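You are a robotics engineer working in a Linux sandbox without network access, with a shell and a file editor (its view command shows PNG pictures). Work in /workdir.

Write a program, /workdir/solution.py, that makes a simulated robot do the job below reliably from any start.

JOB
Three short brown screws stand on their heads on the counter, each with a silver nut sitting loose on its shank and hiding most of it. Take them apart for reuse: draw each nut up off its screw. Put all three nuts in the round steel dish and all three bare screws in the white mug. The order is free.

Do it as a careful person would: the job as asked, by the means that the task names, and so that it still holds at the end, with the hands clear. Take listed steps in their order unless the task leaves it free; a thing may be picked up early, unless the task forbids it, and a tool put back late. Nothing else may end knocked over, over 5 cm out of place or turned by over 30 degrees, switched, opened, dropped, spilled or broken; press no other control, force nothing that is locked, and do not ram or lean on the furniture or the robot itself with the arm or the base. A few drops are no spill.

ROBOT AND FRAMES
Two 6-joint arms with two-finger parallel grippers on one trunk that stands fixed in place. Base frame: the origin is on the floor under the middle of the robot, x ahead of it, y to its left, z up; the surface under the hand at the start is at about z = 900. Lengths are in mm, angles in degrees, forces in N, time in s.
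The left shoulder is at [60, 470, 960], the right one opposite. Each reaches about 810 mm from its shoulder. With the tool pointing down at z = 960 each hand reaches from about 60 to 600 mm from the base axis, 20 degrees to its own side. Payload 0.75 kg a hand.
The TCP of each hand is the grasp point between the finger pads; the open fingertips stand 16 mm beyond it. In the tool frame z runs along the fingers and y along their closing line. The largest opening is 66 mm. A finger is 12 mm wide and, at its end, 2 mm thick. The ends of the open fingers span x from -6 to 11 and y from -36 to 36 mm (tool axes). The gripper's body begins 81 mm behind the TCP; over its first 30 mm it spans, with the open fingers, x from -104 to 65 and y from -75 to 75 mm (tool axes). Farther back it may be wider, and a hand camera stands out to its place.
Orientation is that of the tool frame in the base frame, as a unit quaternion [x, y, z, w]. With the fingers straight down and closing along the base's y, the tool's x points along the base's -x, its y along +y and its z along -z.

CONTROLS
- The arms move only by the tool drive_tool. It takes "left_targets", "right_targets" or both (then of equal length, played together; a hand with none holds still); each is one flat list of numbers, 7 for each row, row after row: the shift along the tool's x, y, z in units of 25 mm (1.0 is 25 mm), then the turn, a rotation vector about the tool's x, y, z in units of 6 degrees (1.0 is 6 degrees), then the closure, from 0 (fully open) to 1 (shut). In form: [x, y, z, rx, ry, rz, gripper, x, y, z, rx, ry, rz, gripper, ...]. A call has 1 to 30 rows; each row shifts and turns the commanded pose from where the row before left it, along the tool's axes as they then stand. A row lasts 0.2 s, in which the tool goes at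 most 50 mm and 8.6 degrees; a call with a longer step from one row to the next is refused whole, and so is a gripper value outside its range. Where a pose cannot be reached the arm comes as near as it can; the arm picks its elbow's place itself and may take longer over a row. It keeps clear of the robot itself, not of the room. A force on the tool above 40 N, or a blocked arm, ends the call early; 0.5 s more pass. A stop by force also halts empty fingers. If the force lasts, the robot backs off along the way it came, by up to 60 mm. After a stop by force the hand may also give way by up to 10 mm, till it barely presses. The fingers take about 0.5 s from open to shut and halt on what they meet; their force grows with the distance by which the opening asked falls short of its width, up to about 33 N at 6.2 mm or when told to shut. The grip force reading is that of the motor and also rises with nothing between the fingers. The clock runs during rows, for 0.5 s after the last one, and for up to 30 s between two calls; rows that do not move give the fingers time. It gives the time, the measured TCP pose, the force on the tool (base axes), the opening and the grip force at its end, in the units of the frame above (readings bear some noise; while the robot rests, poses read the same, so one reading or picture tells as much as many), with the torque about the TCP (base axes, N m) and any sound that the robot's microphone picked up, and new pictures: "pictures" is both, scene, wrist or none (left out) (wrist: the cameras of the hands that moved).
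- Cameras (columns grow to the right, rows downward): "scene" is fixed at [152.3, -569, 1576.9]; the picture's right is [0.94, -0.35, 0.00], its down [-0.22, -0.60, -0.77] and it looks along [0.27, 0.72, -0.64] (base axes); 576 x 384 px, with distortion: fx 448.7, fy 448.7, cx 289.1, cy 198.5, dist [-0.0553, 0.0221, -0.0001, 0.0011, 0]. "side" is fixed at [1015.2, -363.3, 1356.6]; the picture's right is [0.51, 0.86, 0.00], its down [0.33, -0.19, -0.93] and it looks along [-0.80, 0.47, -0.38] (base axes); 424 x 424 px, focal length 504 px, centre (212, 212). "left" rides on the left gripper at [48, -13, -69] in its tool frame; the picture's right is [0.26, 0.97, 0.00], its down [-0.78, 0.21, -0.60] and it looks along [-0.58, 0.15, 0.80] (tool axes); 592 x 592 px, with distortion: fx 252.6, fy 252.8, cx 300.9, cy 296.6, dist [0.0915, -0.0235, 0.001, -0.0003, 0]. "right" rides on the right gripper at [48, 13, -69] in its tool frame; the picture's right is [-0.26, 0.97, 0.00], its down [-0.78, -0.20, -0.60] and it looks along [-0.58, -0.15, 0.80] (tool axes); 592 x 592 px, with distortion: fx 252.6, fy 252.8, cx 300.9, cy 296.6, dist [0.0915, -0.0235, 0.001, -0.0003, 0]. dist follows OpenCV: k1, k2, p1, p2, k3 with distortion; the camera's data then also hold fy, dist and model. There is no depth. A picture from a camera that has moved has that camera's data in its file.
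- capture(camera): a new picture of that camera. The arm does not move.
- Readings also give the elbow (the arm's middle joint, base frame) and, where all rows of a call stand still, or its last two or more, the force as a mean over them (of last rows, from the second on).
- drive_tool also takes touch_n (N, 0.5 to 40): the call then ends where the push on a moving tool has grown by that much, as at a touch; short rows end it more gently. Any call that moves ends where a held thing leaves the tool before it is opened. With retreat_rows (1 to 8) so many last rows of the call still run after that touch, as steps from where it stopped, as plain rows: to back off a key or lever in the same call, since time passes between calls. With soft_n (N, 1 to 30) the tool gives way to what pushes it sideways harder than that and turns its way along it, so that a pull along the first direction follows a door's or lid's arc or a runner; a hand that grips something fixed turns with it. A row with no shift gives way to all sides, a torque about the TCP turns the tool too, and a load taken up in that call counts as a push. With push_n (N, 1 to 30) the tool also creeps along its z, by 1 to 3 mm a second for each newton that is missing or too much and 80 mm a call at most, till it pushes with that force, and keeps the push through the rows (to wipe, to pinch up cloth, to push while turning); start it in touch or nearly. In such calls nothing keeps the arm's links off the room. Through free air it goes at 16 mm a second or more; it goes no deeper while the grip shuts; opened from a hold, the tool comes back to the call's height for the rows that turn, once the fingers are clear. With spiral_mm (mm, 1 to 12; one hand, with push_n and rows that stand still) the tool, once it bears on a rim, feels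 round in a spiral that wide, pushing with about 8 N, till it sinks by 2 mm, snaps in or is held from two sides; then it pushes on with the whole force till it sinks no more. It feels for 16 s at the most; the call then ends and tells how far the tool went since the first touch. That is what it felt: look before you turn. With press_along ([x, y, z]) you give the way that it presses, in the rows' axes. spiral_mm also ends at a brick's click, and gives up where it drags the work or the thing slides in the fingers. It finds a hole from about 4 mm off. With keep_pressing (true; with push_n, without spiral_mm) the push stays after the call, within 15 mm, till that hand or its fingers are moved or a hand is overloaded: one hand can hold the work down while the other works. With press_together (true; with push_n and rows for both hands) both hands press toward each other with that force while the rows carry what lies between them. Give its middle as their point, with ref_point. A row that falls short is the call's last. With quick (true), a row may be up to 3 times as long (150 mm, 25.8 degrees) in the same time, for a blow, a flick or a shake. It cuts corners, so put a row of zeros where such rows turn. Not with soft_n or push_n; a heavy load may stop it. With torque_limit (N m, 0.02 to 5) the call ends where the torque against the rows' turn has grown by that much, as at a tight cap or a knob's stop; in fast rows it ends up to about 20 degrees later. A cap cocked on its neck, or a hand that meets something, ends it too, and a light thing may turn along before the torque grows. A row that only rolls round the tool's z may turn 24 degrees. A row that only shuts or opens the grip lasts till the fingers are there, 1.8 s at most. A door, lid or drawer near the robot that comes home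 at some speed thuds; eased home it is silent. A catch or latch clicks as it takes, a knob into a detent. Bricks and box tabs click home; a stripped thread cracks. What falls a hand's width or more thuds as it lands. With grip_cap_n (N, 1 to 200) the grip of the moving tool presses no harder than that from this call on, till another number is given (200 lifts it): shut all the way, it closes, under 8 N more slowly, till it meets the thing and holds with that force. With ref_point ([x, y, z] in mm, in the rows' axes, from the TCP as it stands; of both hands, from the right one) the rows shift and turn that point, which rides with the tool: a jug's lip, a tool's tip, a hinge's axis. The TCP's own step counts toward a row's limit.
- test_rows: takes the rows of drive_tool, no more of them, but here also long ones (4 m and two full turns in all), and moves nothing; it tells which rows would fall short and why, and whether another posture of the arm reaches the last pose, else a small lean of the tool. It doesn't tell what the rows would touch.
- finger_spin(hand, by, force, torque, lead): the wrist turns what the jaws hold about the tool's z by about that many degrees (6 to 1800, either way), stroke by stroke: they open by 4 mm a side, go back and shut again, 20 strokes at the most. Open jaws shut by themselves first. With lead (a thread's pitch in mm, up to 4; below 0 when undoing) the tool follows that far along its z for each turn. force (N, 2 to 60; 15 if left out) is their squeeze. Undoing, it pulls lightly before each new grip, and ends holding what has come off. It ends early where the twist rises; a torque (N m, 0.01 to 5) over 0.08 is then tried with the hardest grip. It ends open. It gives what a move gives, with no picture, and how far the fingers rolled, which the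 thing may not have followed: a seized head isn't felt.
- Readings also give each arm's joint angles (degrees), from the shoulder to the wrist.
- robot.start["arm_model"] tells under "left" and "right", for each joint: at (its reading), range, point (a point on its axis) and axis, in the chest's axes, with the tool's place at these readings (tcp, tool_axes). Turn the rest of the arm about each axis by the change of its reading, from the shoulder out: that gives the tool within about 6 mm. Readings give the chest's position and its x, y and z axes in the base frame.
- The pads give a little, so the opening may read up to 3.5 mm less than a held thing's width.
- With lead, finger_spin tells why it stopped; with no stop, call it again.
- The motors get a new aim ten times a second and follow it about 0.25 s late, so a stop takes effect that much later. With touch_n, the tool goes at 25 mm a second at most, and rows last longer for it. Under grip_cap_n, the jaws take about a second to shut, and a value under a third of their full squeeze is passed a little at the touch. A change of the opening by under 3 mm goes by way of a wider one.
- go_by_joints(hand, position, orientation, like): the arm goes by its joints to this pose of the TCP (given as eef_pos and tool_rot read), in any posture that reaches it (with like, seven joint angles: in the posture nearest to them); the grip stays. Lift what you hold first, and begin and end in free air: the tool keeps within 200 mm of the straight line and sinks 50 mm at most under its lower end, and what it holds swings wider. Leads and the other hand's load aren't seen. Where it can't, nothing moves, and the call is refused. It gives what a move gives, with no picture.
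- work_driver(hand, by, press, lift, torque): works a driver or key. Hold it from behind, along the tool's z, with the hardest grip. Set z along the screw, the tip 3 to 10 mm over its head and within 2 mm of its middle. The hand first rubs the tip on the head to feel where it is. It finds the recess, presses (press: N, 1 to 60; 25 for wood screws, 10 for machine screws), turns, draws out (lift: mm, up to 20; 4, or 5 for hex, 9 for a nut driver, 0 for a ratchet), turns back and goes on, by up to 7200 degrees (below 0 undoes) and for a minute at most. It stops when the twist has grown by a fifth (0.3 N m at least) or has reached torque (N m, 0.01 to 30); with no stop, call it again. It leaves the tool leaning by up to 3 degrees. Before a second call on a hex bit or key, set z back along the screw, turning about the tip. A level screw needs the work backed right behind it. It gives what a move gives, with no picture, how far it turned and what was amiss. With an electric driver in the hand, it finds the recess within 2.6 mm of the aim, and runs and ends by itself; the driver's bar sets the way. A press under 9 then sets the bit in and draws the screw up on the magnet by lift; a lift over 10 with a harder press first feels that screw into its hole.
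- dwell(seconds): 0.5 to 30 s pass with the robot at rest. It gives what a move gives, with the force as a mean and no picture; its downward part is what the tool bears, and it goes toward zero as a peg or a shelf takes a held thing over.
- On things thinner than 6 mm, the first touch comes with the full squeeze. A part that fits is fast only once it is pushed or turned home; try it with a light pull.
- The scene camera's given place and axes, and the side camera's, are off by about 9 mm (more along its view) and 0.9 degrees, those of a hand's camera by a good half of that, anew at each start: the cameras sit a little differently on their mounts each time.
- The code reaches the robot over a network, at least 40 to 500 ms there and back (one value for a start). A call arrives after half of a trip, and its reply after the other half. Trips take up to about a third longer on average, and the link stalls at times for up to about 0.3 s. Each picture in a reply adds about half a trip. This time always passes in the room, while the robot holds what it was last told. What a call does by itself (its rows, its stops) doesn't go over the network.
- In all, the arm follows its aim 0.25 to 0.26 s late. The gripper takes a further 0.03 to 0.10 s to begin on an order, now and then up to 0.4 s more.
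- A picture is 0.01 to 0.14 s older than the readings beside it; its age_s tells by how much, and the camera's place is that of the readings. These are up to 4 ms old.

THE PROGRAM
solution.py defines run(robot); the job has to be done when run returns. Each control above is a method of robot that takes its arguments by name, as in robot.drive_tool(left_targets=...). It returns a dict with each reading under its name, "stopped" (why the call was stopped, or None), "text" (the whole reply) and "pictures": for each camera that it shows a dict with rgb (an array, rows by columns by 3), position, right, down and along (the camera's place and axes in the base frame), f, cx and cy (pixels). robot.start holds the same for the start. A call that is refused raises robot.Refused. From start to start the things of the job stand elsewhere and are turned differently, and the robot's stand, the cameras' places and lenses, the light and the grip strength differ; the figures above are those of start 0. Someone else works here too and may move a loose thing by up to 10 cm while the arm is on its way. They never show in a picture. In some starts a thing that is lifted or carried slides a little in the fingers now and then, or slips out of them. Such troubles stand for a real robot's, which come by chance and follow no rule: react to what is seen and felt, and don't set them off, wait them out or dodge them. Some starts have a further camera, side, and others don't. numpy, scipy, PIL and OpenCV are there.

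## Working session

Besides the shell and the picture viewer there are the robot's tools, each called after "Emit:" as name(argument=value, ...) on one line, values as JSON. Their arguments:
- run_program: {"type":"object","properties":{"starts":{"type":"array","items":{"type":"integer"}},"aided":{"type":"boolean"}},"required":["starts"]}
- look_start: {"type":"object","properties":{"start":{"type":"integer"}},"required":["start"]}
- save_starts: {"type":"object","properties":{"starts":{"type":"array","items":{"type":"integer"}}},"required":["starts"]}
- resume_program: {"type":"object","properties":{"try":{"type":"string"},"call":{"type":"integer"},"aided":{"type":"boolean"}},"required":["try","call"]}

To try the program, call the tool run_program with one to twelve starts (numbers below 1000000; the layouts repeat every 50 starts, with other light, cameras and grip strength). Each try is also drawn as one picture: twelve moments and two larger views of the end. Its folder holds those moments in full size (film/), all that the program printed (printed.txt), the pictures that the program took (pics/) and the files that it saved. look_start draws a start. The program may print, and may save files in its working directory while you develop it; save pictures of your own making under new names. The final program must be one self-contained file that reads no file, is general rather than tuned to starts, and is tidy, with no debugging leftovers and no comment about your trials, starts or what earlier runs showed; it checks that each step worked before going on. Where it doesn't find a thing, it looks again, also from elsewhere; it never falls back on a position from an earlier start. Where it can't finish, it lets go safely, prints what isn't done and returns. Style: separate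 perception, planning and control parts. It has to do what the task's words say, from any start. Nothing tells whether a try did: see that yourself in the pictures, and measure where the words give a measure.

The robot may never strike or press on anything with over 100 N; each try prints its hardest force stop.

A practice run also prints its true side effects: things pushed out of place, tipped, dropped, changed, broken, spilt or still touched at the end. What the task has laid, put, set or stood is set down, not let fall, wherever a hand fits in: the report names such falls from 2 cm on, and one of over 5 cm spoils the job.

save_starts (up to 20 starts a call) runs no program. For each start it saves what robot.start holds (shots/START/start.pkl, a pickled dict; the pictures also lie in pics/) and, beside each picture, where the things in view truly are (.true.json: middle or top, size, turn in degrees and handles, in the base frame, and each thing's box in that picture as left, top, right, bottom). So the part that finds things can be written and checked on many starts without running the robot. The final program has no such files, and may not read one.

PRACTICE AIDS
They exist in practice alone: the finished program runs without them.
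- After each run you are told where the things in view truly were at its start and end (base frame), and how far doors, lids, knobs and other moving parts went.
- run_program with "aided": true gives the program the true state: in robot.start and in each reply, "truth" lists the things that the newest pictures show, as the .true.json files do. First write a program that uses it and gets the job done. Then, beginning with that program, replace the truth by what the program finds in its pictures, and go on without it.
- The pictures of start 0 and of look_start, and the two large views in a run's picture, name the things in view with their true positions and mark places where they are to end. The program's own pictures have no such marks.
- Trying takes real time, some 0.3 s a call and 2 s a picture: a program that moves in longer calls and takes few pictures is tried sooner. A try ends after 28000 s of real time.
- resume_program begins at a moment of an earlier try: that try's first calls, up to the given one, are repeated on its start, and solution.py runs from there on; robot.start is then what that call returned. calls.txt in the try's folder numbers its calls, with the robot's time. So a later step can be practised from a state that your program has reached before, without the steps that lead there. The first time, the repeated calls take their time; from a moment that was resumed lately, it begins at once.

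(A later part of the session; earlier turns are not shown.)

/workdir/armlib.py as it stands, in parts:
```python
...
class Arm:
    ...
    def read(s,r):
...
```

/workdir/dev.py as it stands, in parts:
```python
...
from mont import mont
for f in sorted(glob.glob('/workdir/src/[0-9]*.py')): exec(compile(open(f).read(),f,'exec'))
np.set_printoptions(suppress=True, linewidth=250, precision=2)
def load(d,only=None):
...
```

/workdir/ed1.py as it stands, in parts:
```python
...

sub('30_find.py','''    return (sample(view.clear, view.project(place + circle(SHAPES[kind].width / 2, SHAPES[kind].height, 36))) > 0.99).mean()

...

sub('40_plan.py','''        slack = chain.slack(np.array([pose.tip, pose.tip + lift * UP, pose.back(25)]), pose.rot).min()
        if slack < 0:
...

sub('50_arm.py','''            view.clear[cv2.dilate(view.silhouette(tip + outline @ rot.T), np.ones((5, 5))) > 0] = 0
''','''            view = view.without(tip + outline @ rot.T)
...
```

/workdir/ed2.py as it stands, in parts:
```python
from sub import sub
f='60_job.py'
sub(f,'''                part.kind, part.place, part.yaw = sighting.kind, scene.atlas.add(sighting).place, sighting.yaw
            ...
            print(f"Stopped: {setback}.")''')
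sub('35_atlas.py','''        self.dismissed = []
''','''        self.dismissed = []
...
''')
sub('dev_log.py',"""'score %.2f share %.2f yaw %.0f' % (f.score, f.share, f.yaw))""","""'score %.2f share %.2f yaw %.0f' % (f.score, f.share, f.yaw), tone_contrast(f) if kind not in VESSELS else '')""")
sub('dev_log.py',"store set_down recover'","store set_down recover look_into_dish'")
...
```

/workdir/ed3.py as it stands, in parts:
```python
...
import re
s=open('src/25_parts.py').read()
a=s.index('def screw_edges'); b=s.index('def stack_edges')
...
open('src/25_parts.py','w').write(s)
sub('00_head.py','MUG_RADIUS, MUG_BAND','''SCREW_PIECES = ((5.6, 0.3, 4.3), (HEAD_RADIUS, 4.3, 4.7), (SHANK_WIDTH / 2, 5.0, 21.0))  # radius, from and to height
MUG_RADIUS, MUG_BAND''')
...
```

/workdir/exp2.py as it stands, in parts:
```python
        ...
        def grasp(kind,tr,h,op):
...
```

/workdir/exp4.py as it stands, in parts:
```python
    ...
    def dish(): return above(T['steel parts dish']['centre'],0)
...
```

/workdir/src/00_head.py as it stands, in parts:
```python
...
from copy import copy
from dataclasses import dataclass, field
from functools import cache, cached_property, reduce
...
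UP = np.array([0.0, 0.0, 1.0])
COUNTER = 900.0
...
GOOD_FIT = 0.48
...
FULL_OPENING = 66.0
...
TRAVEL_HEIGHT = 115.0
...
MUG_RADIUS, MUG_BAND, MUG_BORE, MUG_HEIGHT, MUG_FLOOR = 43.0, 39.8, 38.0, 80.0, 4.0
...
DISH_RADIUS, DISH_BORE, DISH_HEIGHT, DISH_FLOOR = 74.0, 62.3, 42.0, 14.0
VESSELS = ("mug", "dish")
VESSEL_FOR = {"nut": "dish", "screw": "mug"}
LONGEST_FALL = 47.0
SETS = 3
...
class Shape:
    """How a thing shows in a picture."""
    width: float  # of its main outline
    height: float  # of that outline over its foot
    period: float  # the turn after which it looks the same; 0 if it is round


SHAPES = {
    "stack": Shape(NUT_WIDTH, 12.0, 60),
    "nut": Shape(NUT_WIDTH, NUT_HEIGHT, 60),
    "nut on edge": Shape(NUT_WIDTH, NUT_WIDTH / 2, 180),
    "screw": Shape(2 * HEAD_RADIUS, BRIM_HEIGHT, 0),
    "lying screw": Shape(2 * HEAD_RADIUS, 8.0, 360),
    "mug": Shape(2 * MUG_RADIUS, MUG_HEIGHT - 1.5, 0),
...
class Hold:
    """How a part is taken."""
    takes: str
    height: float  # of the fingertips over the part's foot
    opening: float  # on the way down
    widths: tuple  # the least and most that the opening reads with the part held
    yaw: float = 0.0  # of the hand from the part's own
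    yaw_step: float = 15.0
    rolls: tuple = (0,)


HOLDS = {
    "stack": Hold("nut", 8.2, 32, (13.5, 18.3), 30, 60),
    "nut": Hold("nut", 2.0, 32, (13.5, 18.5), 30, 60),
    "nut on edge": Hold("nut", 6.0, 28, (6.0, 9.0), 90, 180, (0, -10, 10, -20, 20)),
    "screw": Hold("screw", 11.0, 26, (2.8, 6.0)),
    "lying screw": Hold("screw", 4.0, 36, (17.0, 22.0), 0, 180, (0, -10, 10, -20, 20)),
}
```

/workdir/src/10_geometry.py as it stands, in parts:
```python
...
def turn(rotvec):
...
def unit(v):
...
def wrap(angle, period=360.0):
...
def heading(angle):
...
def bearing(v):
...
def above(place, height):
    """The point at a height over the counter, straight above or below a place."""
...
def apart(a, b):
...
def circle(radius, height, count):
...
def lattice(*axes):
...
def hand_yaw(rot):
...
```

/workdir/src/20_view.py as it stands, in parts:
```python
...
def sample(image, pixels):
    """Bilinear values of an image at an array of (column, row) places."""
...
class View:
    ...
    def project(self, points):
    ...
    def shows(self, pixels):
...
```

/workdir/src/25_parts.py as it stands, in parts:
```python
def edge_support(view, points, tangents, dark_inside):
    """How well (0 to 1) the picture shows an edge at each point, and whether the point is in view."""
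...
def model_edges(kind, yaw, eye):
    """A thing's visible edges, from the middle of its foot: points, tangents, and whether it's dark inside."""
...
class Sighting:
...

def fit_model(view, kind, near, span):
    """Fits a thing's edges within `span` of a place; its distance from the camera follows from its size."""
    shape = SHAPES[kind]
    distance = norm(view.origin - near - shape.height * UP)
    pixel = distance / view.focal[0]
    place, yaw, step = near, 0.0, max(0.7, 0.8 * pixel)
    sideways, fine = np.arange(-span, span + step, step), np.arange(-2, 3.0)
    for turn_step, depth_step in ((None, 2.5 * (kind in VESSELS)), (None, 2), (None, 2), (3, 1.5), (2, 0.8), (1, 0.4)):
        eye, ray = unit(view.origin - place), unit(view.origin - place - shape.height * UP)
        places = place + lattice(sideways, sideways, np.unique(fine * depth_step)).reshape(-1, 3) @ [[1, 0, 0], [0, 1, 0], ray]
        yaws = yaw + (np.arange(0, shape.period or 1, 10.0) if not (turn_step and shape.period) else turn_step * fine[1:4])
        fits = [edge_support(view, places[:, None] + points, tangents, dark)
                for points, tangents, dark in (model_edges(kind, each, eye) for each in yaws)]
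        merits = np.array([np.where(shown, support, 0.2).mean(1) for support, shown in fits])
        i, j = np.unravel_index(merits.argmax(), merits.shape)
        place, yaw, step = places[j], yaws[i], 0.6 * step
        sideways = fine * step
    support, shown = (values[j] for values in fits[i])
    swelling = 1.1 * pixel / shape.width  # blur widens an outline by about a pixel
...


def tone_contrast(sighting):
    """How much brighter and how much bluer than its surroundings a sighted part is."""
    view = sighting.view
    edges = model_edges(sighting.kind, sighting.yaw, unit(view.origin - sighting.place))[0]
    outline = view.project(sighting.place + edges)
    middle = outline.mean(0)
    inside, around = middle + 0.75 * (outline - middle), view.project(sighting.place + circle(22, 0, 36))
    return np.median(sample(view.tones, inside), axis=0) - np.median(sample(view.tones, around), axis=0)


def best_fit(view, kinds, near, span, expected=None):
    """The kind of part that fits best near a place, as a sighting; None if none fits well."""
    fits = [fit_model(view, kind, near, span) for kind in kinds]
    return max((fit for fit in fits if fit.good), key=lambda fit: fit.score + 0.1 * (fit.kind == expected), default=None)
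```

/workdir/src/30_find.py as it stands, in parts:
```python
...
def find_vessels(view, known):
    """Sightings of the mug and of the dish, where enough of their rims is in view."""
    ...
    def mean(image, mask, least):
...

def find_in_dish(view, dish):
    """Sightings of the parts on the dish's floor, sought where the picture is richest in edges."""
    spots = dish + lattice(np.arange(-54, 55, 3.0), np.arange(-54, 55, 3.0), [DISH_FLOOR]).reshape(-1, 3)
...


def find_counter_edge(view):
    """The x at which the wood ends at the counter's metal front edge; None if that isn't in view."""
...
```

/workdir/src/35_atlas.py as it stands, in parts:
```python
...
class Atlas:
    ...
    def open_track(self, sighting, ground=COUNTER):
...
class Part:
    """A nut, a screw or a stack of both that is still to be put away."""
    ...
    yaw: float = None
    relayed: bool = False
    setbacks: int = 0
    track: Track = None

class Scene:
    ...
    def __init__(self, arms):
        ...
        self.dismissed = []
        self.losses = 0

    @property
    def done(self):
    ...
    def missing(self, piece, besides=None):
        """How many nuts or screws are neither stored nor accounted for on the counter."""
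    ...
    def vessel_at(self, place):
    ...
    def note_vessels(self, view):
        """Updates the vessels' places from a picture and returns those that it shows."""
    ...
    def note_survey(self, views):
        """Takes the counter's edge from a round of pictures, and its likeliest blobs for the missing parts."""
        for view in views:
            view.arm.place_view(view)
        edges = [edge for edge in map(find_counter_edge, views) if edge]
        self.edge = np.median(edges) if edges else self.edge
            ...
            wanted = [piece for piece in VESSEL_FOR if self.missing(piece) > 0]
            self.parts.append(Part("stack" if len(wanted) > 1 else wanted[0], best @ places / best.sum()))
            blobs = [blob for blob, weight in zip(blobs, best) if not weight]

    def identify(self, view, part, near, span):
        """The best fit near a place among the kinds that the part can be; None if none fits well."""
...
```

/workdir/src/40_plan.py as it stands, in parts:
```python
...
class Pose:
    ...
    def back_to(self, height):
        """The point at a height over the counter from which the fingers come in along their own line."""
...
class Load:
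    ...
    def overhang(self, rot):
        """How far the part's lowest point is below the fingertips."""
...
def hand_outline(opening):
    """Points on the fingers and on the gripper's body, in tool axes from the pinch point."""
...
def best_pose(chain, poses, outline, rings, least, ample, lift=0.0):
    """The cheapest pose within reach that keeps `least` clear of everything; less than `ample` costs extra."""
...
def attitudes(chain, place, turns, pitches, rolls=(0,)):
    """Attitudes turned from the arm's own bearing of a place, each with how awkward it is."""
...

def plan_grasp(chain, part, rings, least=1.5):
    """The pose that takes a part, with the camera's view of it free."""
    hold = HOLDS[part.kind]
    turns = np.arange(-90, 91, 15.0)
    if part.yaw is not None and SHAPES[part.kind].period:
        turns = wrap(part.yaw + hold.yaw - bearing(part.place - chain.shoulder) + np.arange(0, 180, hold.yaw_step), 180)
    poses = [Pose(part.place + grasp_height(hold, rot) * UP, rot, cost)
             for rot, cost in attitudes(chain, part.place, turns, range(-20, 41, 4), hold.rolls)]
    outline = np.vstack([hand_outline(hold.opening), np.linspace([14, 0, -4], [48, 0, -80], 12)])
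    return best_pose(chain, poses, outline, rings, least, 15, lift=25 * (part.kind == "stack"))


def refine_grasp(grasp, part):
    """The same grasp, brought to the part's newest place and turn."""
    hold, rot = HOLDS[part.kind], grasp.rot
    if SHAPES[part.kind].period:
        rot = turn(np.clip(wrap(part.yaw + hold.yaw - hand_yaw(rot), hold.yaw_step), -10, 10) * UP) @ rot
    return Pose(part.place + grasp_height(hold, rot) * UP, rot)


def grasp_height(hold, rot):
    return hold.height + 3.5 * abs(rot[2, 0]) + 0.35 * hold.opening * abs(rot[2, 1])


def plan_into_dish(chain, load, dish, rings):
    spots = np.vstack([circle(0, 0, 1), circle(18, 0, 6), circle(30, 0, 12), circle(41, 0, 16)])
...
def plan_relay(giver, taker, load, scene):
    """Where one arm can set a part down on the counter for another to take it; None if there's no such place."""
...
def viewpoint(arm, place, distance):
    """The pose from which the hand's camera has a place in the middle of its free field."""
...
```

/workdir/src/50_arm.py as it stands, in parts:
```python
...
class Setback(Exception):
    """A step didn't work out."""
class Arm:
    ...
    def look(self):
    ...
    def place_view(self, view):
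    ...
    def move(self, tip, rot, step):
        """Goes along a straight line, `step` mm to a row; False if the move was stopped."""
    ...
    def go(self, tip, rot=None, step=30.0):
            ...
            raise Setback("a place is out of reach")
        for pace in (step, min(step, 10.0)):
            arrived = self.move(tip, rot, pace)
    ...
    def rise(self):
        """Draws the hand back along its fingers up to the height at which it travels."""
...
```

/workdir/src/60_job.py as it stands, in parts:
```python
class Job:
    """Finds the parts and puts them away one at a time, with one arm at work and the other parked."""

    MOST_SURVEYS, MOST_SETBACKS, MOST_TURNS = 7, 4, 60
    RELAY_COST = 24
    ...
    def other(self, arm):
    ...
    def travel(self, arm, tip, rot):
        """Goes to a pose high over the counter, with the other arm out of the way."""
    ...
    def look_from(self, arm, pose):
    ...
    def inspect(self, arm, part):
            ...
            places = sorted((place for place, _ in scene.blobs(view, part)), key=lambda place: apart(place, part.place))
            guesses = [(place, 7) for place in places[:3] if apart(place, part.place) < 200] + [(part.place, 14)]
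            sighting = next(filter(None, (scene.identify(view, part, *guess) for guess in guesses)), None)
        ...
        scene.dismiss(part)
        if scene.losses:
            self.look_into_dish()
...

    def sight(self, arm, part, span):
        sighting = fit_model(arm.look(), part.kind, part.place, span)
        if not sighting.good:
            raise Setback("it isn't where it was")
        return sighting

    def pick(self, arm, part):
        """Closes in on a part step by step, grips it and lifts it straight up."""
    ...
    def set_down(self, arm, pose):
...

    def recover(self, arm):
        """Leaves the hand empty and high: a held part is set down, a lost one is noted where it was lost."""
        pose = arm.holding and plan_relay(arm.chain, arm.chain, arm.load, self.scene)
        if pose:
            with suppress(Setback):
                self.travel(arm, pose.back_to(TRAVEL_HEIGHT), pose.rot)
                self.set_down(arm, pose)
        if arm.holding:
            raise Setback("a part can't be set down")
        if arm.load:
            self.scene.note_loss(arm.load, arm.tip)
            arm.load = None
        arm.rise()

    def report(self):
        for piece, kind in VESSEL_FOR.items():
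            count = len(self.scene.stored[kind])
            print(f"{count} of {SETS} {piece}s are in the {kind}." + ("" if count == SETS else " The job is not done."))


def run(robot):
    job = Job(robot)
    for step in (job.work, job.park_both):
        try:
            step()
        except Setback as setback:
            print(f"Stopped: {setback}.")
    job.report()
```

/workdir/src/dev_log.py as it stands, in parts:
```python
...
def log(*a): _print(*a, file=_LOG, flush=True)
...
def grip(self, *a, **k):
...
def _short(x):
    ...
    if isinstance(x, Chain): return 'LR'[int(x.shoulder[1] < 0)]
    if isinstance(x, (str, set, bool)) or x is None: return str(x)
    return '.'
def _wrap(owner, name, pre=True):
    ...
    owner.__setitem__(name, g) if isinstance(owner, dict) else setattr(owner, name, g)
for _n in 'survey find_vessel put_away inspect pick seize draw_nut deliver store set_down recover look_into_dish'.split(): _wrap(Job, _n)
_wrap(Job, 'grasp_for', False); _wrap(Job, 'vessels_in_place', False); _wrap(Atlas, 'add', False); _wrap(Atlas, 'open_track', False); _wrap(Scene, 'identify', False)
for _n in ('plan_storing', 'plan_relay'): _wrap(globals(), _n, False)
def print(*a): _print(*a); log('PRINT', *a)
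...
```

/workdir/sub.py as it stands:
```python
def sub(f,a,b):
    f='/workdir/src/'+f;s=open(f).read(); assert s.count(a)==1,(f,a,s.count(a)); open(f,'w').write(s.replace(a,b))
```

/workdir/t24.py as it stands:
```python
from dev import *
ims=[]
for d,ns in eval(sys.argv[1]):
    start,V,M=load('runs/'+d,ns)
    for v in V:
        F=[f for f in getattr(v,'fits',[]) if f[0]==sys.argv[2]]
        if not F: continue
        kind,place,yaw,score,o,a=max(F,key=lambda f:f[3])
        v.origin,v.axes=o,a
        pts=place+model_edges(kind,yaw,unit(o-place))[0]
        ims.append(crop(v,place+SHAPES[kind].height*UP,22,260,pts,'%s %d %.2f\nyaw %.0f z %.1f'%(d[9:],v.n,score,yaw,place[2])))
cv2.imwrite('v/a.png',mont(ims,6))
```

View /workdir/v/a.png

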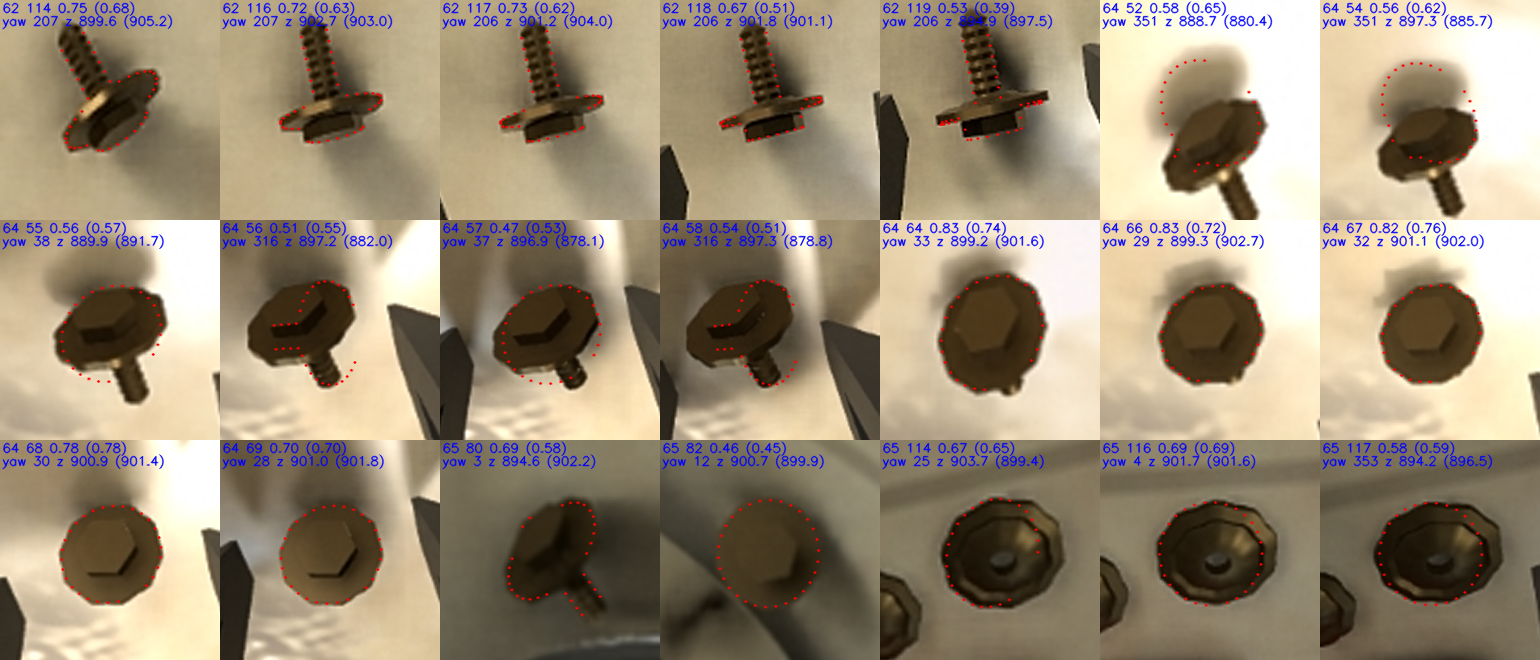

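```bash
cd /workdir && cat > ed4.py <<'EOF'
from sub import sub
def between(f,a,b,new):
    p='/workdir/src/'+f;s=open(p).read();i=s.index(a);j=s.index(b,i) if b else len(s);open(p,'w').write(s[:i]+new+s[j:])
sub('00_head.py','from dataclasses import dataclass, field','from dataclasses import dataclass, field, replace')
sub('00_head.py','''VESSEL_FOR =''','''FLOORS = {"mug": (MUG_BORE, MUG_FLOOR), "dish": (DISH_BORE, DISH_FLOOR)}
VESSEL_FOR =''')
sub('00_head.py','''    rolls: tuple = (0,)
''','''    rolls: tuple = (0,)
    skews: tuple = (0,)  # turns away from the proper yaw that will do where room is short
''')
sub('00_head.py','''    "nut": Hold("nut", 2.0, 32, (13.5, 18.5), 30, 60),''','''    "nut": Hold("nut", 2.0, 32, (13.5, 18.5), 30, 60, (0,), (0, -20, 20)),''')
sub('00_head.py','''(17.0, 22.0), 0, 180, (0, -10, 10, -20, 20)),''','''(9.0, 24.0), 0, 180, (0, -10, 10, -20, 20), (0, -20, 20, -40, 40, -65, 65, 90)),''')
between('25_parts.py','def tone_contrast',None,'''def tone_contrast(sighting):
    """How much brighter and how much bluer than its surroundings a sighted part is."""
    view = sighting.view
    edges = model_edges(sighting.kind, sighting.yaw, unit(view.origin - sighting.place))[0]
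    outline = view.project(sighting.place + edges)
    middle = outline.mean(0)
    inside, around = middle + 0.75 * (outline - middle), view.project(sighting.place + circle(22, 0, 36))
    return np.median(sample(view.tones, inside), axis=0) - np.median(sample(view.tones, around), axis=0)


def has_its_colour(sighting):
    brighter, bluer = tone_contrast(sighting)
    return bluer > -0.08 if HOLDS[sighting.kind].takes == "nut" else brighter < -0.25 and bluer < -0.12


def best_fit(view, kinds, near, span, expected=None):
    """The kind of part that fits best near a place, as a sighting; None if none fits well."""
    fits = [fit_model(view, kind, near, span) for kind in kinds]
    return max((fit for fit in fits if fit.good and has_its_colour(fit)),
               key=lambda fit: fit.score + 0.1 * (fit.kind == expected), default=None)


''')
between('30_find.py','def find_in_dish','def find_counter_edge','''def find_contents(view, vessel, place):
    """Sightings of the parts on a vessel's floor, sought where the picture is richest in edges."""
    (bore, floor), shape = FLOORS[vessel], SHAPES[vessel]
    spots = place + lattice(np.arange(-bore, bore, 3.0), np.arange(-bore, bore, 3.0), [floor]).reshape(-1, 3)
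    at_rim = spots + (view.origin - spots) * (shape.height - floor) / (view.origin[2] - place[2] - floor)
    patch = np.vstack([circle(4, 6, 8), circle(8.5, 6, 16)])
    richness = np.minimum(norm(sample(view.slopes, view.project(spots[:, None] + patch)), axis=-1), 0.15).mean(1)
    richness *= (apart(spots, place) < bore - 8) & (apart(at_rim, place) < shape.width / 2 - 10)
    found = []
    for _ in range(2 * SETS):
        spot = spots[richness.argmax()]
        sighting = richness.any() and best_fit(view, [kind for kind in HOLDS if kind != "stack"], spot, 8)
        if sighting and all(apart(sighting.place, other.place) > 14 for other in found):
            found.append(sighting)
            spot = sighting.place
        richness[apart(spots, spot) < 13] = 0
    return found


''')
sub('35_atlas.py','''    relayed: bool = False
''','''    relayed: bool = False
    lost: bool = False
''')
sub('35_atlas.py','''        self.losses = 0
''','''        self.losses = 0
        self.first_views = []
''')
sub('35_atlas.py','''        for view in views:
            view.arm.place_view(view)
''','''        self.first_views = self.first_views or views
        for view in views:
            view.arm.place_view(view)
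''')
sub('35_atlas.py','''wanted[0], best @ places / best.sum()))''','''wanted[0], best @ places / best.sum(), lost=self.losses > 0))''')
between('35_atlas.py','    def identify',None,'''    def was_there(self, sighting):
        """Whether the first pictures already show something of a sighted part's colour at its place."""
        views = [view for view in self.first_views if view.shows(view.project(sighting.place))]
        if not views:
            return False
        view = min(views, key=lambda view: norm(view.origin - sighting.place))
        view.arm.place_view(view)
        earlier = replace(sighting, view=view)
        return has_its_colour(earlier) and norm(tone_contrast(earlier)) > 0.6 * norm(tone_contrast(sighting))

    def identify(self, view, part, near, span):
        """The sighting of a part near a place; None if nothing there can be it."""
        free = {piece for piece in VESSEL_FOR if self.missing(piece, part) > 0}
        kinds = [kind for kind, hold in HOLDS.items() if (len(free) > 1 if kind == "stack" else hold.takes in free)]
        sighting = best_fit(view, kinds, near, span, part.kind)
        if not sighting or self.vessel_at(sighting.place) in ("mug", VESSEL_FOR[HOLDS[sighting.kind].takes]):
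            return None
        fallen = sighting.kind != "stack" and (part.lost or sighting.kind not in VESSEL_FOR)
        return None if fallen and not self.vessel_at(sighting.place) and self.was_there(sighting) else sighting

    def note_part(self, part, sighting):
        part.track = self.atlas.open_track(sighting, COUNTER + DISH_FLOOR * (self.vessel_at(sighting.place) == "dish"))
        part.kind, part.place, part.yaw = sighting.kind, part.track.place, sighting.yaw

    def note_loss(self, load, place):
        """Notes a part that has left the fingers: as stored if that was inside its vessel, else as to be sought."""
        if self.vessel_at(place) == load.vessel and place[2] < COUNTER + SHAPES[load.vessel].height:
            self.stored[load.vessel].append((place - self.vessels[load.vessel].place) * [1, 1, 0])
        else:
            self.parts.append(Part(HOLDS[load.kind].takes, above(place, 0), lost=True))
            self.losses += 1

    def note_contents(self, view, vessel):
        """Takes stock of a vessel: a missing part has landed where it belongs, or is to be fetched out of the dish."""
        place = self.vessels[vessel].place
        contents = find_contents(view, vessel, place)
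        for piece in VESSEL_FOR:
            found = [sighting for sighting in contents if HOLDS[sighting.kind].takes == piece]
            if VESSEL_FOR[piece] == vessel and 0 <= len(found) - len(self.stored[vessel]) <= self.missing(piece):
                self.stored[vessel] = [(sighting.place - place) * [1, 1, 0] for sighting in found]
            if VESSEL_FOR[piece] != vessel == "dish":
                self.parts += [Part(stray.kind, stray.place, stray.yaw) for stray in found[:self.missing(piece)]]


''')
between('40_plan.py','def plan_grasp','def grasp_height','''def plan_grasp(chain, part, rings, least=1.5):
    """The pose that takes a part, with the camera's view of it free."""
    hold, poses = HOLDS[part.kind], []
    turns, skews = np.arange(-90, 91, 15.0), (0,)
    if part.yaw is not None and SHAPES[part.kind].period:
        turns = part.yaw + hold.yaw - bearing(part.place - chain.shoulder) + np.arange(0, 360, hold.yaw_step)
        skews = hold.skews
    for skew in skews:
        asides = wrap(turns + skew)
        poses += [Pose(part.place + grasp_height(hold, rot) * UP, rot, cost + abs(skew))
                  for rot, cost in attitudes(chain, part.place, asides[abs(asides) < 115], range(-28, 41, 4), hold.rolls)]
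    outline = np.vstack([hand_outline(hold.opening), np.linspace([14, 0, -4], [48, 0, -80], 12)])
    return best_pose(chain, poses, outline, rings, least, 15, lift=25 * (part.kind == "stack"))


def refine_grasp(grasp, part):
    """The same grasp, brought to the part's newest place and turn."""
    hold, rot = HOLDS[part.kind], grasp.rot
    skew = wrap(part.yaw + hold.yaw - hand_yaw(rot), hold.yaw_step)
    if SHAPES[part.kind].period and (abs(skew) < 12 or len(hold.skews) == 1):
        rot = turn(np.clip(skew, -10, 10) * UP) @ rot
    return Pose(part.place + grasp_height(hold, rot) * UP, rot)


''')
between('60_job.py','        if scene.losses:','    def sight','''        for vessel in VESSELS:
            if part.lost and max(map(scene.missing, VESSEL_FOR)) > 0:
                self.look_into(vessel)
        return False

    def look_into(self, vessel):
        place = self.scene.vessels[vessel].place
        arm = min(self.arms, key=lambda arm: apart(arm.chain.shoulder, place))
        arm.grip(FULL_OPENING)
        view = self.look_from(arm, viewpoint(arm, place + 25 * heading(bearing(place - arm.chain.shoulder)), 220))
        if vessel in self.scene.note_vessels(view):
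            self.scene.note_contents(view, vessel)

''')
sub('dev_log.py','look_into_dish','look_into')
sub('dev_log.py',"_wrap(Scene, 'identify', False)","_wrap(Scene, 'identify', False); _wrap(Scene, 'was_there', False)")
sub('dev_log.py',"(str, set, bool)","(str, set, bool, np.bool_)")
EOF
python3 ed4.py; cat >> sub.py <<'EOF'
def between(f,a,b,new):
    p='/workdir/src/'+f;s=open(p).read();i=s.index(a);j=s.index(b,i) if b else len(s);open(p,'w').write(s[:i]+new+s[j:])
EOF
cat > t23.py <<'EOF'
from dev import *
import time
for d in sorted(glob.glob('runs/01[23]_*')):
    s,V,M=load(d,lambda r:r.get('tag')=='mug')
    for v in V[:1]:
        F=find_vessels(v,{})
        if 'mug' in F:
            t=time.time();print(d,round(apart(v.origin,F['mug'].place)),['%s %.2f %d'%(f.kind,f.score,f.place[2]) for f in find_contents(v,'mug',F['mug'].place)])
EOF
python3 t23.py; python3 - <<'EOF'
import pickle
s,V,M=pickle.load(open('/workdir/runs/013_start62/log.pkl','rb'))
print(s['arm_model']['left']['range'], s['arm_model']['right']['range'])
EOF
```

```text
runs/012_start10 26 ['screw 0.64 884', 'screw 0.54 884', 'screw 0.49 885']
runs/012_start11 59 ['screw 0.67 907', 'lying screw 0.51 901']
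runs/012_start4 105 ['lying screw 0.51 891']
runs/012_start5 90 ['screw 0.51 883', 'lying screw 0.51 888']
runs/012_start6 61 ['screw 0.70 883', 'screw 0.64 891', 'lying screw 0.58 903']
runs/012_start7 59 ['screw 0.61 888', 'screw 0.64 883', 'nut on edge 0.63 899']
runs/012_start8 89 ['lying screw 0.63 902', 'lying screw 0.54 892']
runs/012_start9 92 ['screw 0.51 905']
runs/013_start62 29 ['screw 0.59 888', 'lying screw 0.55 900']
runs/013_start63 92 ['screw 0.50 887', 'lying screw 0.48 902']
runs/013_start64 89 ['screw 0.61 884']
runs/013_start65 74 ['screw 0.66 886', 'lying screw 0.55 897']
[[-175.0, 175.0], [-104.0, 70.0], [0.0, 0.0], [2.0, 178.0], [-175.0, 175.0], [-105.0, 126.0], [-175.0, 175.0]] [[-175.0, 175.0], [-104.0, 70.0], [0.0, 0.0], [2.0, 178.0], [-175.0, 175.0], [-105.0, 126.0], [-175.0, 175.0]]
```

```bash
cd /workdir && cat > t27.py <<'EOF'
import re,glob,sys,numpy as np
from collections import defaultdict
D=defaultdict(list)
for d in sorted(glob.glob('runs/%s_*'%sys.argv[1])):
    st=None
    for l in open(d+'/log.txt'):
        if l.startswith('> '): st=l.split()[1]
        m=re.match(r'\s+fit (\d+) (.*) near.*-> \[(.*?)\] score ([\d.]+)',l)
        if m and st in('pick','seize','store') and float(m[4])>.48: D[m[2],st].append(float(m[3].split()[2]))
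for k in sorted(D): print(k,len(D[k]),np.round(np.percentile(D[k],[0,2,50,98,100],axis=0).T,1).tolist())
EOF
python3 t27.py "01[23]"; grep -h "move.*\(force\|block\|short\)" runs/01[23]_*/log.txt | cut -c1-200
```

```text
('dish', 'store') 95 [896.8, 897.2, 898.8, 900.8, 901.2]
('lying screw', 'pick') 66 [882.0, 886.2, 901.0, 904.0, 904.0]
('lying screw', 'seize') 7 [877.6, 877.6, 878.8, 899.1, 901.8]
('mug', 'store') 66 [899.1, 899.4, 901.1, 902.0, 902.4]
('nut', 'pick') 54 [886.5, 887.3, 899.2, 901.6, 901.7]
('nut', 'seize') 28 [894.2, 894.6, 899.8, 901.2, 901.4]
('screw', 'pick') 142 [897.6, 898.5, 901.0, 902.8, 903.9]
('screw', 'seize') 66 [898.8, 898.9, 900.7, 902.1, 902.2]
('stack', 'pick') 108 [894.3, 895.5, 900.2, 903.0, 903.4]
('stack', 'seize') 52 [898.7, 899.2, 900.3, 901.8, 902.0]
   move r t 708.5 [ 424.6    7.1 1003.4] err [-0.2  0.6 -3.5] F [-3.6, -6.9, -4.0] op 4.0 stopped in row 3 (right hand): the force on the tool passed its limit at 40 N (the readings are from after the
   move l t 467.5 [ 461.6   86.1 1015. ] err [-89.5 -48.3  -0.1] F [-17.1, 22.4, -12.2] op 15.4 stopped in row 4 (left hand): the force on the tool passed its limit at 40 N (the readings are from afte
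   move r t 346.5 [ 618.5 -221.   882.9] err [-1.1 -1.  17.6] F [29.2, 13.6, 10.1] op 36.1 stopped in row 6 (right hand): the force on the tool passed its limit at 40 N (the readings are from after th
   move r t 355.2 [ 615.8 -222.3  884.4] err [ 2.7  0.4 16.4] F [19.7, 8.8, 6.9] op 36.1 stopped in row 7 (right hand): the force on the tool passed its limit at 40 N (the readings are from after the 
   move r t 363.2 [ 616.4 -222.   882.8] err [ 2.   0.2 18. ] F [-17.3, -7.0, -4.7] op 35.8 stopped in row 4 (right hand): the force on the tool passed its limit at 40 N (the readings are from after t
```

```bash
cd /workdir && for d in runs/01[23]_*; do awk -v d=$d '/^> /{p=($2=="pick"||$2=="seize")} p&&/fit [0-9]+ nut near/{if ($0 ~ / 8(8[0-9]|9[0-5])\.[0-9 ]\] score/) print d, $0}' $d/log.txt; done | cut -c1-170; grep -h "fit.* nut near.* 895.9\] score 0.65" runs/013_start62/log.txt
```

```text
runs/012_start11       fit 23 nut near [363.   12.3 899.5] -> [362.8  12.  894.5] score 0.62 share 1.00 yaw 27
runs/012_start4       fit 63 nut near [406.9 148.9 899.3] -> [411.5 148.5 887.3] score 0.63 share 1.00 yaw 35
runs/012_start4       fit 64 nut near [407.7 149.1 898.2] -> [411.  149.4 889.7] score 0.62 share 1.00 yaw 35
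runs/012_start4       fit 65 nut near [408.7 149.3 895.5] -> [410.6 149.5 892.4] score 0.58 share 1.00 yaw 94
runs/012_start4       fit 121 nut near [410.1 148.5 899.2] -> [414.1 148.  887.5] score 0.64 share 1.00 yaw 29
runs/012_start4       fit 122 nut near [410.7 148.5 897.8] -> [415.3 148.6 886.5] score 0.62 share 1.00 yaw 27
runs/012_start4       fit 123 nut near [412.2 148.5 893.5] -> [412.9 148.7 893.7] score 0.58 share 1.00 yaw 27
runs/012_start4       fit 124 nut near [412.5 148.6 894. ] -> [412.4 148.6 895. ] score 0.61 share 1.00 yaw 26
runs/012_start4       fit 125 nut near [412.4 148.6 895. ] -> [413.  148.8 894.2] score 0.60 share 1.00 yaw 26
runs/013_start63       fit 66 nut near [368.8  35.  899.7] -> [369.   33.8 895.9] score 0.61 share 1.00 yaw 30 [-0.21  0.23]
      fit 52 nut near [307.5 -31.8 912.2] -> [314.1 -28.4 895.9] score 0.65 share 1.00 yaw 58 [-0.13  0.02]
```

```bash
cd /workdir && python3 t24.py "[('012_start4',[63,64,65,66,121,122,123,124,125]),('012_start11',[23,24,25,26]),('013_start63',[66,67,68,69]),('013_start62',[52])]" "nut"; grep -A14 "fit 124 nut" runs/012_start4/log.txt | cut -c1-150
```

```text
      fit 124 nut near [412.5 148.6 894. ] -> [412.4 148.6 895. ] score 0.61 share 1.00 yaw 26
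   move l t 639.5 [412.4 148.6 897. ] err [ 0.2 -0.3  2.8] F [6.7, -7.0, 18.9] op 32.0  
   view 125 left
      fit 125 nut near [412.4 148.6 895. ] -> [413.  148.8 894.2] score 0.60 share 1.00 yaw 26
   move l t 641.2 [413.  148.8 896.2] err [-0.3 -0.4  3.6] F [4.6, -5.4, 21.6] op 32.0  
   view 126 left
      fit 126 nut near [413.  148.8 894.2] -> [408.7 148.2 901.4] score 0.61 share 1.00 yaw 59
   move l t 643.1 [408.7 148.2 903.4] err [ 0.7  0.8 -3.3] F [7.5, -7.4, -1.2] op 31.7  
   view 127 left
      fit 127 nut near [408.7 148.2 901.4] -> [409.4 148.4 900.6] score 0.62 share 1.00 yaw -1
   move l t 644.8 [409.4 148.4 902.6] err [-0.9  0.1  0. ] F [-4.2, 5.4, -7.1] op 31.7  
   view 128 left
      fit 128 nut near [409.4 148.4 900.6] -> [408.8 148.1 900.8] score 0.61 share 1.00 yaw -1
   grip l t 646.3 (0,) 17.6 32.9 [409.4 147.5 902.7]  
   move l t 648.0 [409.4 147.5 924.7] err [-1.5  0.4 -5.2] F [-1.6, 0.3, -9.4] op 17.6  
```

View /workdir/v/a.png

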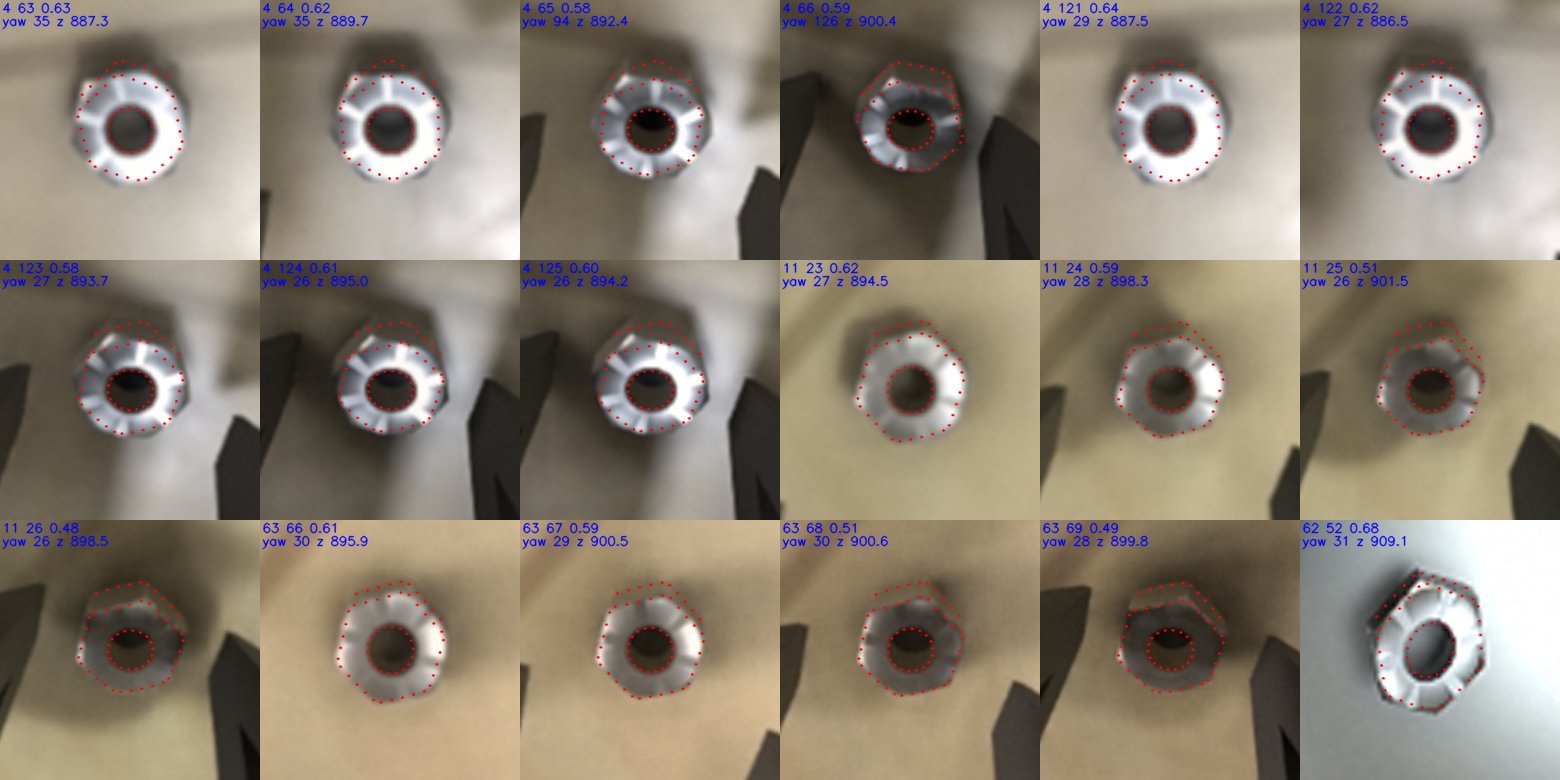

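```bash
cd /workdir && cat > ed5.py <<'EOF'
from sub import *
between('25_parts.py','def fit_model','def tone_contrast','''def fit_model(view, kind, near, span, ground=None):
    """Fits a thing's edges within `span` of a place.

    Its distance from the camera follows from its size, and from the height of its ground if that is given.
    """
    shape = SHAPES[kind]
    distance, ray = norm(view.origin - near - shape.height * UP), unit(view.origin - near - shape.height * UP)
    pixel = distance / view.focal[0]
    nearer = 1.1 * pixel / shape.width * distance  # blur widens an outline by about a pixel
    place, yaw, step = near + nearer * ray, 0.0, max(0.7, 0.8 * pixel)
    sideways, fine = np.arange(-span, span + step, step), np.arange(-2, 3.0)
    for turn_step, depth_step in ((None, 2.5 * (kind in VESSELS)), (None, 2), (None, 2), (3, 1.5), (2, 0.8), (1, 0.4)):
        eye, ray = unit(view.origin - place), unit(view.origin - place - shape.height * UP)
        places = place + lattice(sideways, sideways, np.unique(fine * depth_step)).reshape(-1, 3) @ [[1, 0, 0], [0, 1, 0], ray]
        yaws = yaw + (np.arange(0, shape.period or 1, 10.0) if not (turn_step and shape.period) else turn_step * fine[1:4])
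        fits = [edge_support(view, places[:, None] + points, tangents, dark)
                for points, tangents, dark in (model_edges(kind, each, eye) for each in yaws)]
        merits = np.array([np.where(shown, support, 0.2).mean(1) for support, shown in fits])
        if ground is not None:
            merits -= 0.008 * np.maximum(abs(places[:, 2] - nearer * ray[2] - ground) - 2, 0)
        i, j = np.unravel_index(merits.argmax(), merits.shape)
        place, yaw, step = places[j], yaws[i], 0.6 * step
        sideways = fine * step
    support, shown = (values[j] for values in fits[i])
    return Sighting(kind, place - nearer * ray, yaw, support[shown].sum() / max(shown.sum(), 1), shown.mean(), view)


''')
EOF
python3 ed5.py; cat > t28.py <<'EOF'
from dev import *
import re
from collections import defaultdict
R=defaultdict(list)
for d in sorted(glob.glob('runs/%s_*'%sys.argv[1])):
    st=None;jobs=[];k=0
    for l in open(d+'/log.txt'):
        if l.startswith('> '): st=l.split()[1];k+=st=='pick'
        m=re.match(r'\s+fit (\d+) (.*) near \[(.*?)\] -> \[(.*?)\] score ([\d.]+) share \S+ yaw (\S+)',l)
        if m and st in('pick','seize') and m[2]!='lying screw': jobs.append((k,int(m[1]),m[2],np.array(m[3].split(),float),np.array(m[4].split(),float),float(m[5]),float(m[6])))
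    s,V,M=load(d,[j[1] for j in jobs]);V={v.n:v for v in V}
    for k,n,kind,near,pl,sc,yaw in jobs:
        v=V[n];v.origin,v.axes=v.fits[0][4:]
        near=near+(v.origin-near)*(900-near[2])/(v.origin[2]-near[2])
        f=fit_model(v,kind,near,7,900.)
        R[kind,d[5:],k].append((pl[2],f.place[2],yaw%60,f.yaw%60,sc,f.score))
for kind in 'nut','stack','screw':
    A=np.array([r for k in R if k[0]==kind for r in R[k]]);print(kind,'low',np.sort(A[:,5])[:8]);A=A[A[:,4]>.45]
    print(kind,len(A),np.percentile(A[:,[0,1,4,5]],[0,5,50,95,100],axis=0).T)
for k in R:
    A=np.array(R[k])
    if k[0]!='screw' and (abs(wrap(A[:,2:4]-A[-1,3],60)).max()>8): print(k,A[:,2].round(),A[:,3].round(),A[:,1].round())
EOF
python3 t28.py "01[123]"
```

```text
nut low [0.43 0.46 0.46 0.48 0.48 0.49 0.49 0.49]
nut 86 [[886.5  892.73 899.5  901.3  902.  ]
 [898.08 898.11 899.65 901.61 901.8 ]
 [  0.46   0.49   0.59   0.64   0.66]
 [  0.46   0.49   0.59   0.64   0.66]]
stack low [0.58 0.58 0.58 0.58 0.58 0.6  0.6  0.61]
stack 160 [[894.3  896.89 900.3  902.4  903.4 ]
 [897.42 898.11 900.35 901.88 902.7 ]
 [  0.58   0.61   0.67   0.71   0.73]
 [  0.58   0.61   0.66   0.71   0.72]]
screw low [0.08 0.45 0.62 0.62 0.64 0.65 0.65 0.67]
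screw 208 [[897.6  898.93 901.   902.3  903.9 ]
 [898.06 898.52 900.37 901.52 902.05]
 [  0.61   0.68   0.74   0.78   0.81]
 [  0.62   0.68   0.75   0.79   0.81]]
('nut', '012_start4', 4) [35. 35. 34.  6.  6.  7.  8.] [8. 7. 7. 6. 6. 7. 8.] [898. 899. 901. 901. 900. 901. 900.]
('nut', '012_start4', 7) [29. 27. 27. 26. 26. 59. 59. 59.] [59.  8. 58. 59. 59. 59. 59. 59.] [898. 898. 901. 902. 902. 902. 900. 901.]
```

```bash
cd /workdir && cat > ed6.py <<'EOF'
from sub import *
sub('25_parts.py','fits = [fit_model(view, kind, near, span) for kind in kinds]','fits = [fit_model(view, kind, near, span, near[2]) for kind in kinds]')
sub('00_head.py','''    period: float  # the turn after which it looks the same; 0 if it is round
''','''    period: float  # the turn after which it looks the same; 0 if it is round
    shaded_fit: float = GOOD_FIT  # the least score that it reaches in the shade of the hand
''')
sub('00_head.py','NUT_HEIGHT, 60),','NUT_HEIGHT, 60, 0.38),')
sub('00_head.py','NUT_WIDTH / 2, 180),','NUT_WIDTH / 2, 180, 0.38),')
sub('00_head.py','8.0, 360),','8.0, 360, 0.42),')
between('60_job.py','    def sight','    def pick','''    def sight(self, arm, part, span):
        sighting = fit_model(arm.look(), part.kind, part.place, span, part.track.ground)
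        if sighting.score < SHAPES[part.kind].shaded_fit or sighting.share < 0.6:
            raise Setback("it isn't where it was")
        return sighting

''')
sub('60_job.py','guesses = [(place, 7) for','guesses = [(place, 10) for')
between('60_job.py','    def recover',None,'''    def recover(self, arm):
        """Leaves the hand empty and high: a held part is set down, a lost one is noted where it was lost."""
        pose = arm.holding and plan_relay(arm.chain, arm.chain, arm.load, self.scene)
        if pose:
            with suppress(Setback):
                self.travel(arm, pose.back_to(TRAVEL_HEIGHT), pose.rot)
                self.set_down(arm, pose)
        if arm.holding:
            arm.move(above(arm.tip, arm.load.overhang(arm.rot) + 2), arm.rot, 4.0)
            arm.grip(arm.load.release_opening)
        if arm.load:
            self.scene.note_loss(arm.load, arm.tip)
            arm.load = None
        arm.rise()

    def report(self):
        for piece, vessel in VESSEL_FOR.items():
            count = len(self.scene.stored[vessel])
            print(f"All {piece}s are in the {vessel}." if count == SETS else
                  f"Not done: only {count} of {SETS} {piece}s are known to be in the {vessel}.")


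def run(robot):
    job = Job(robot)
    for step in (job.work, job.park_both):
        try:
            step()
        except Setback as setback:
            print(f"Stopped: {setback}.")
    job.report()
''')
sub('50_arm.py','for pace in (step, min(step, 10.0)):','for pace in (step, min(step, 10.0), min(step, 5.0)):')
sub('60_job.py','7, 4, 60','5, 4, 60')
EOF
python3 ed6.py; sh mk.sh exp7.py
```

```text
(no output)
```

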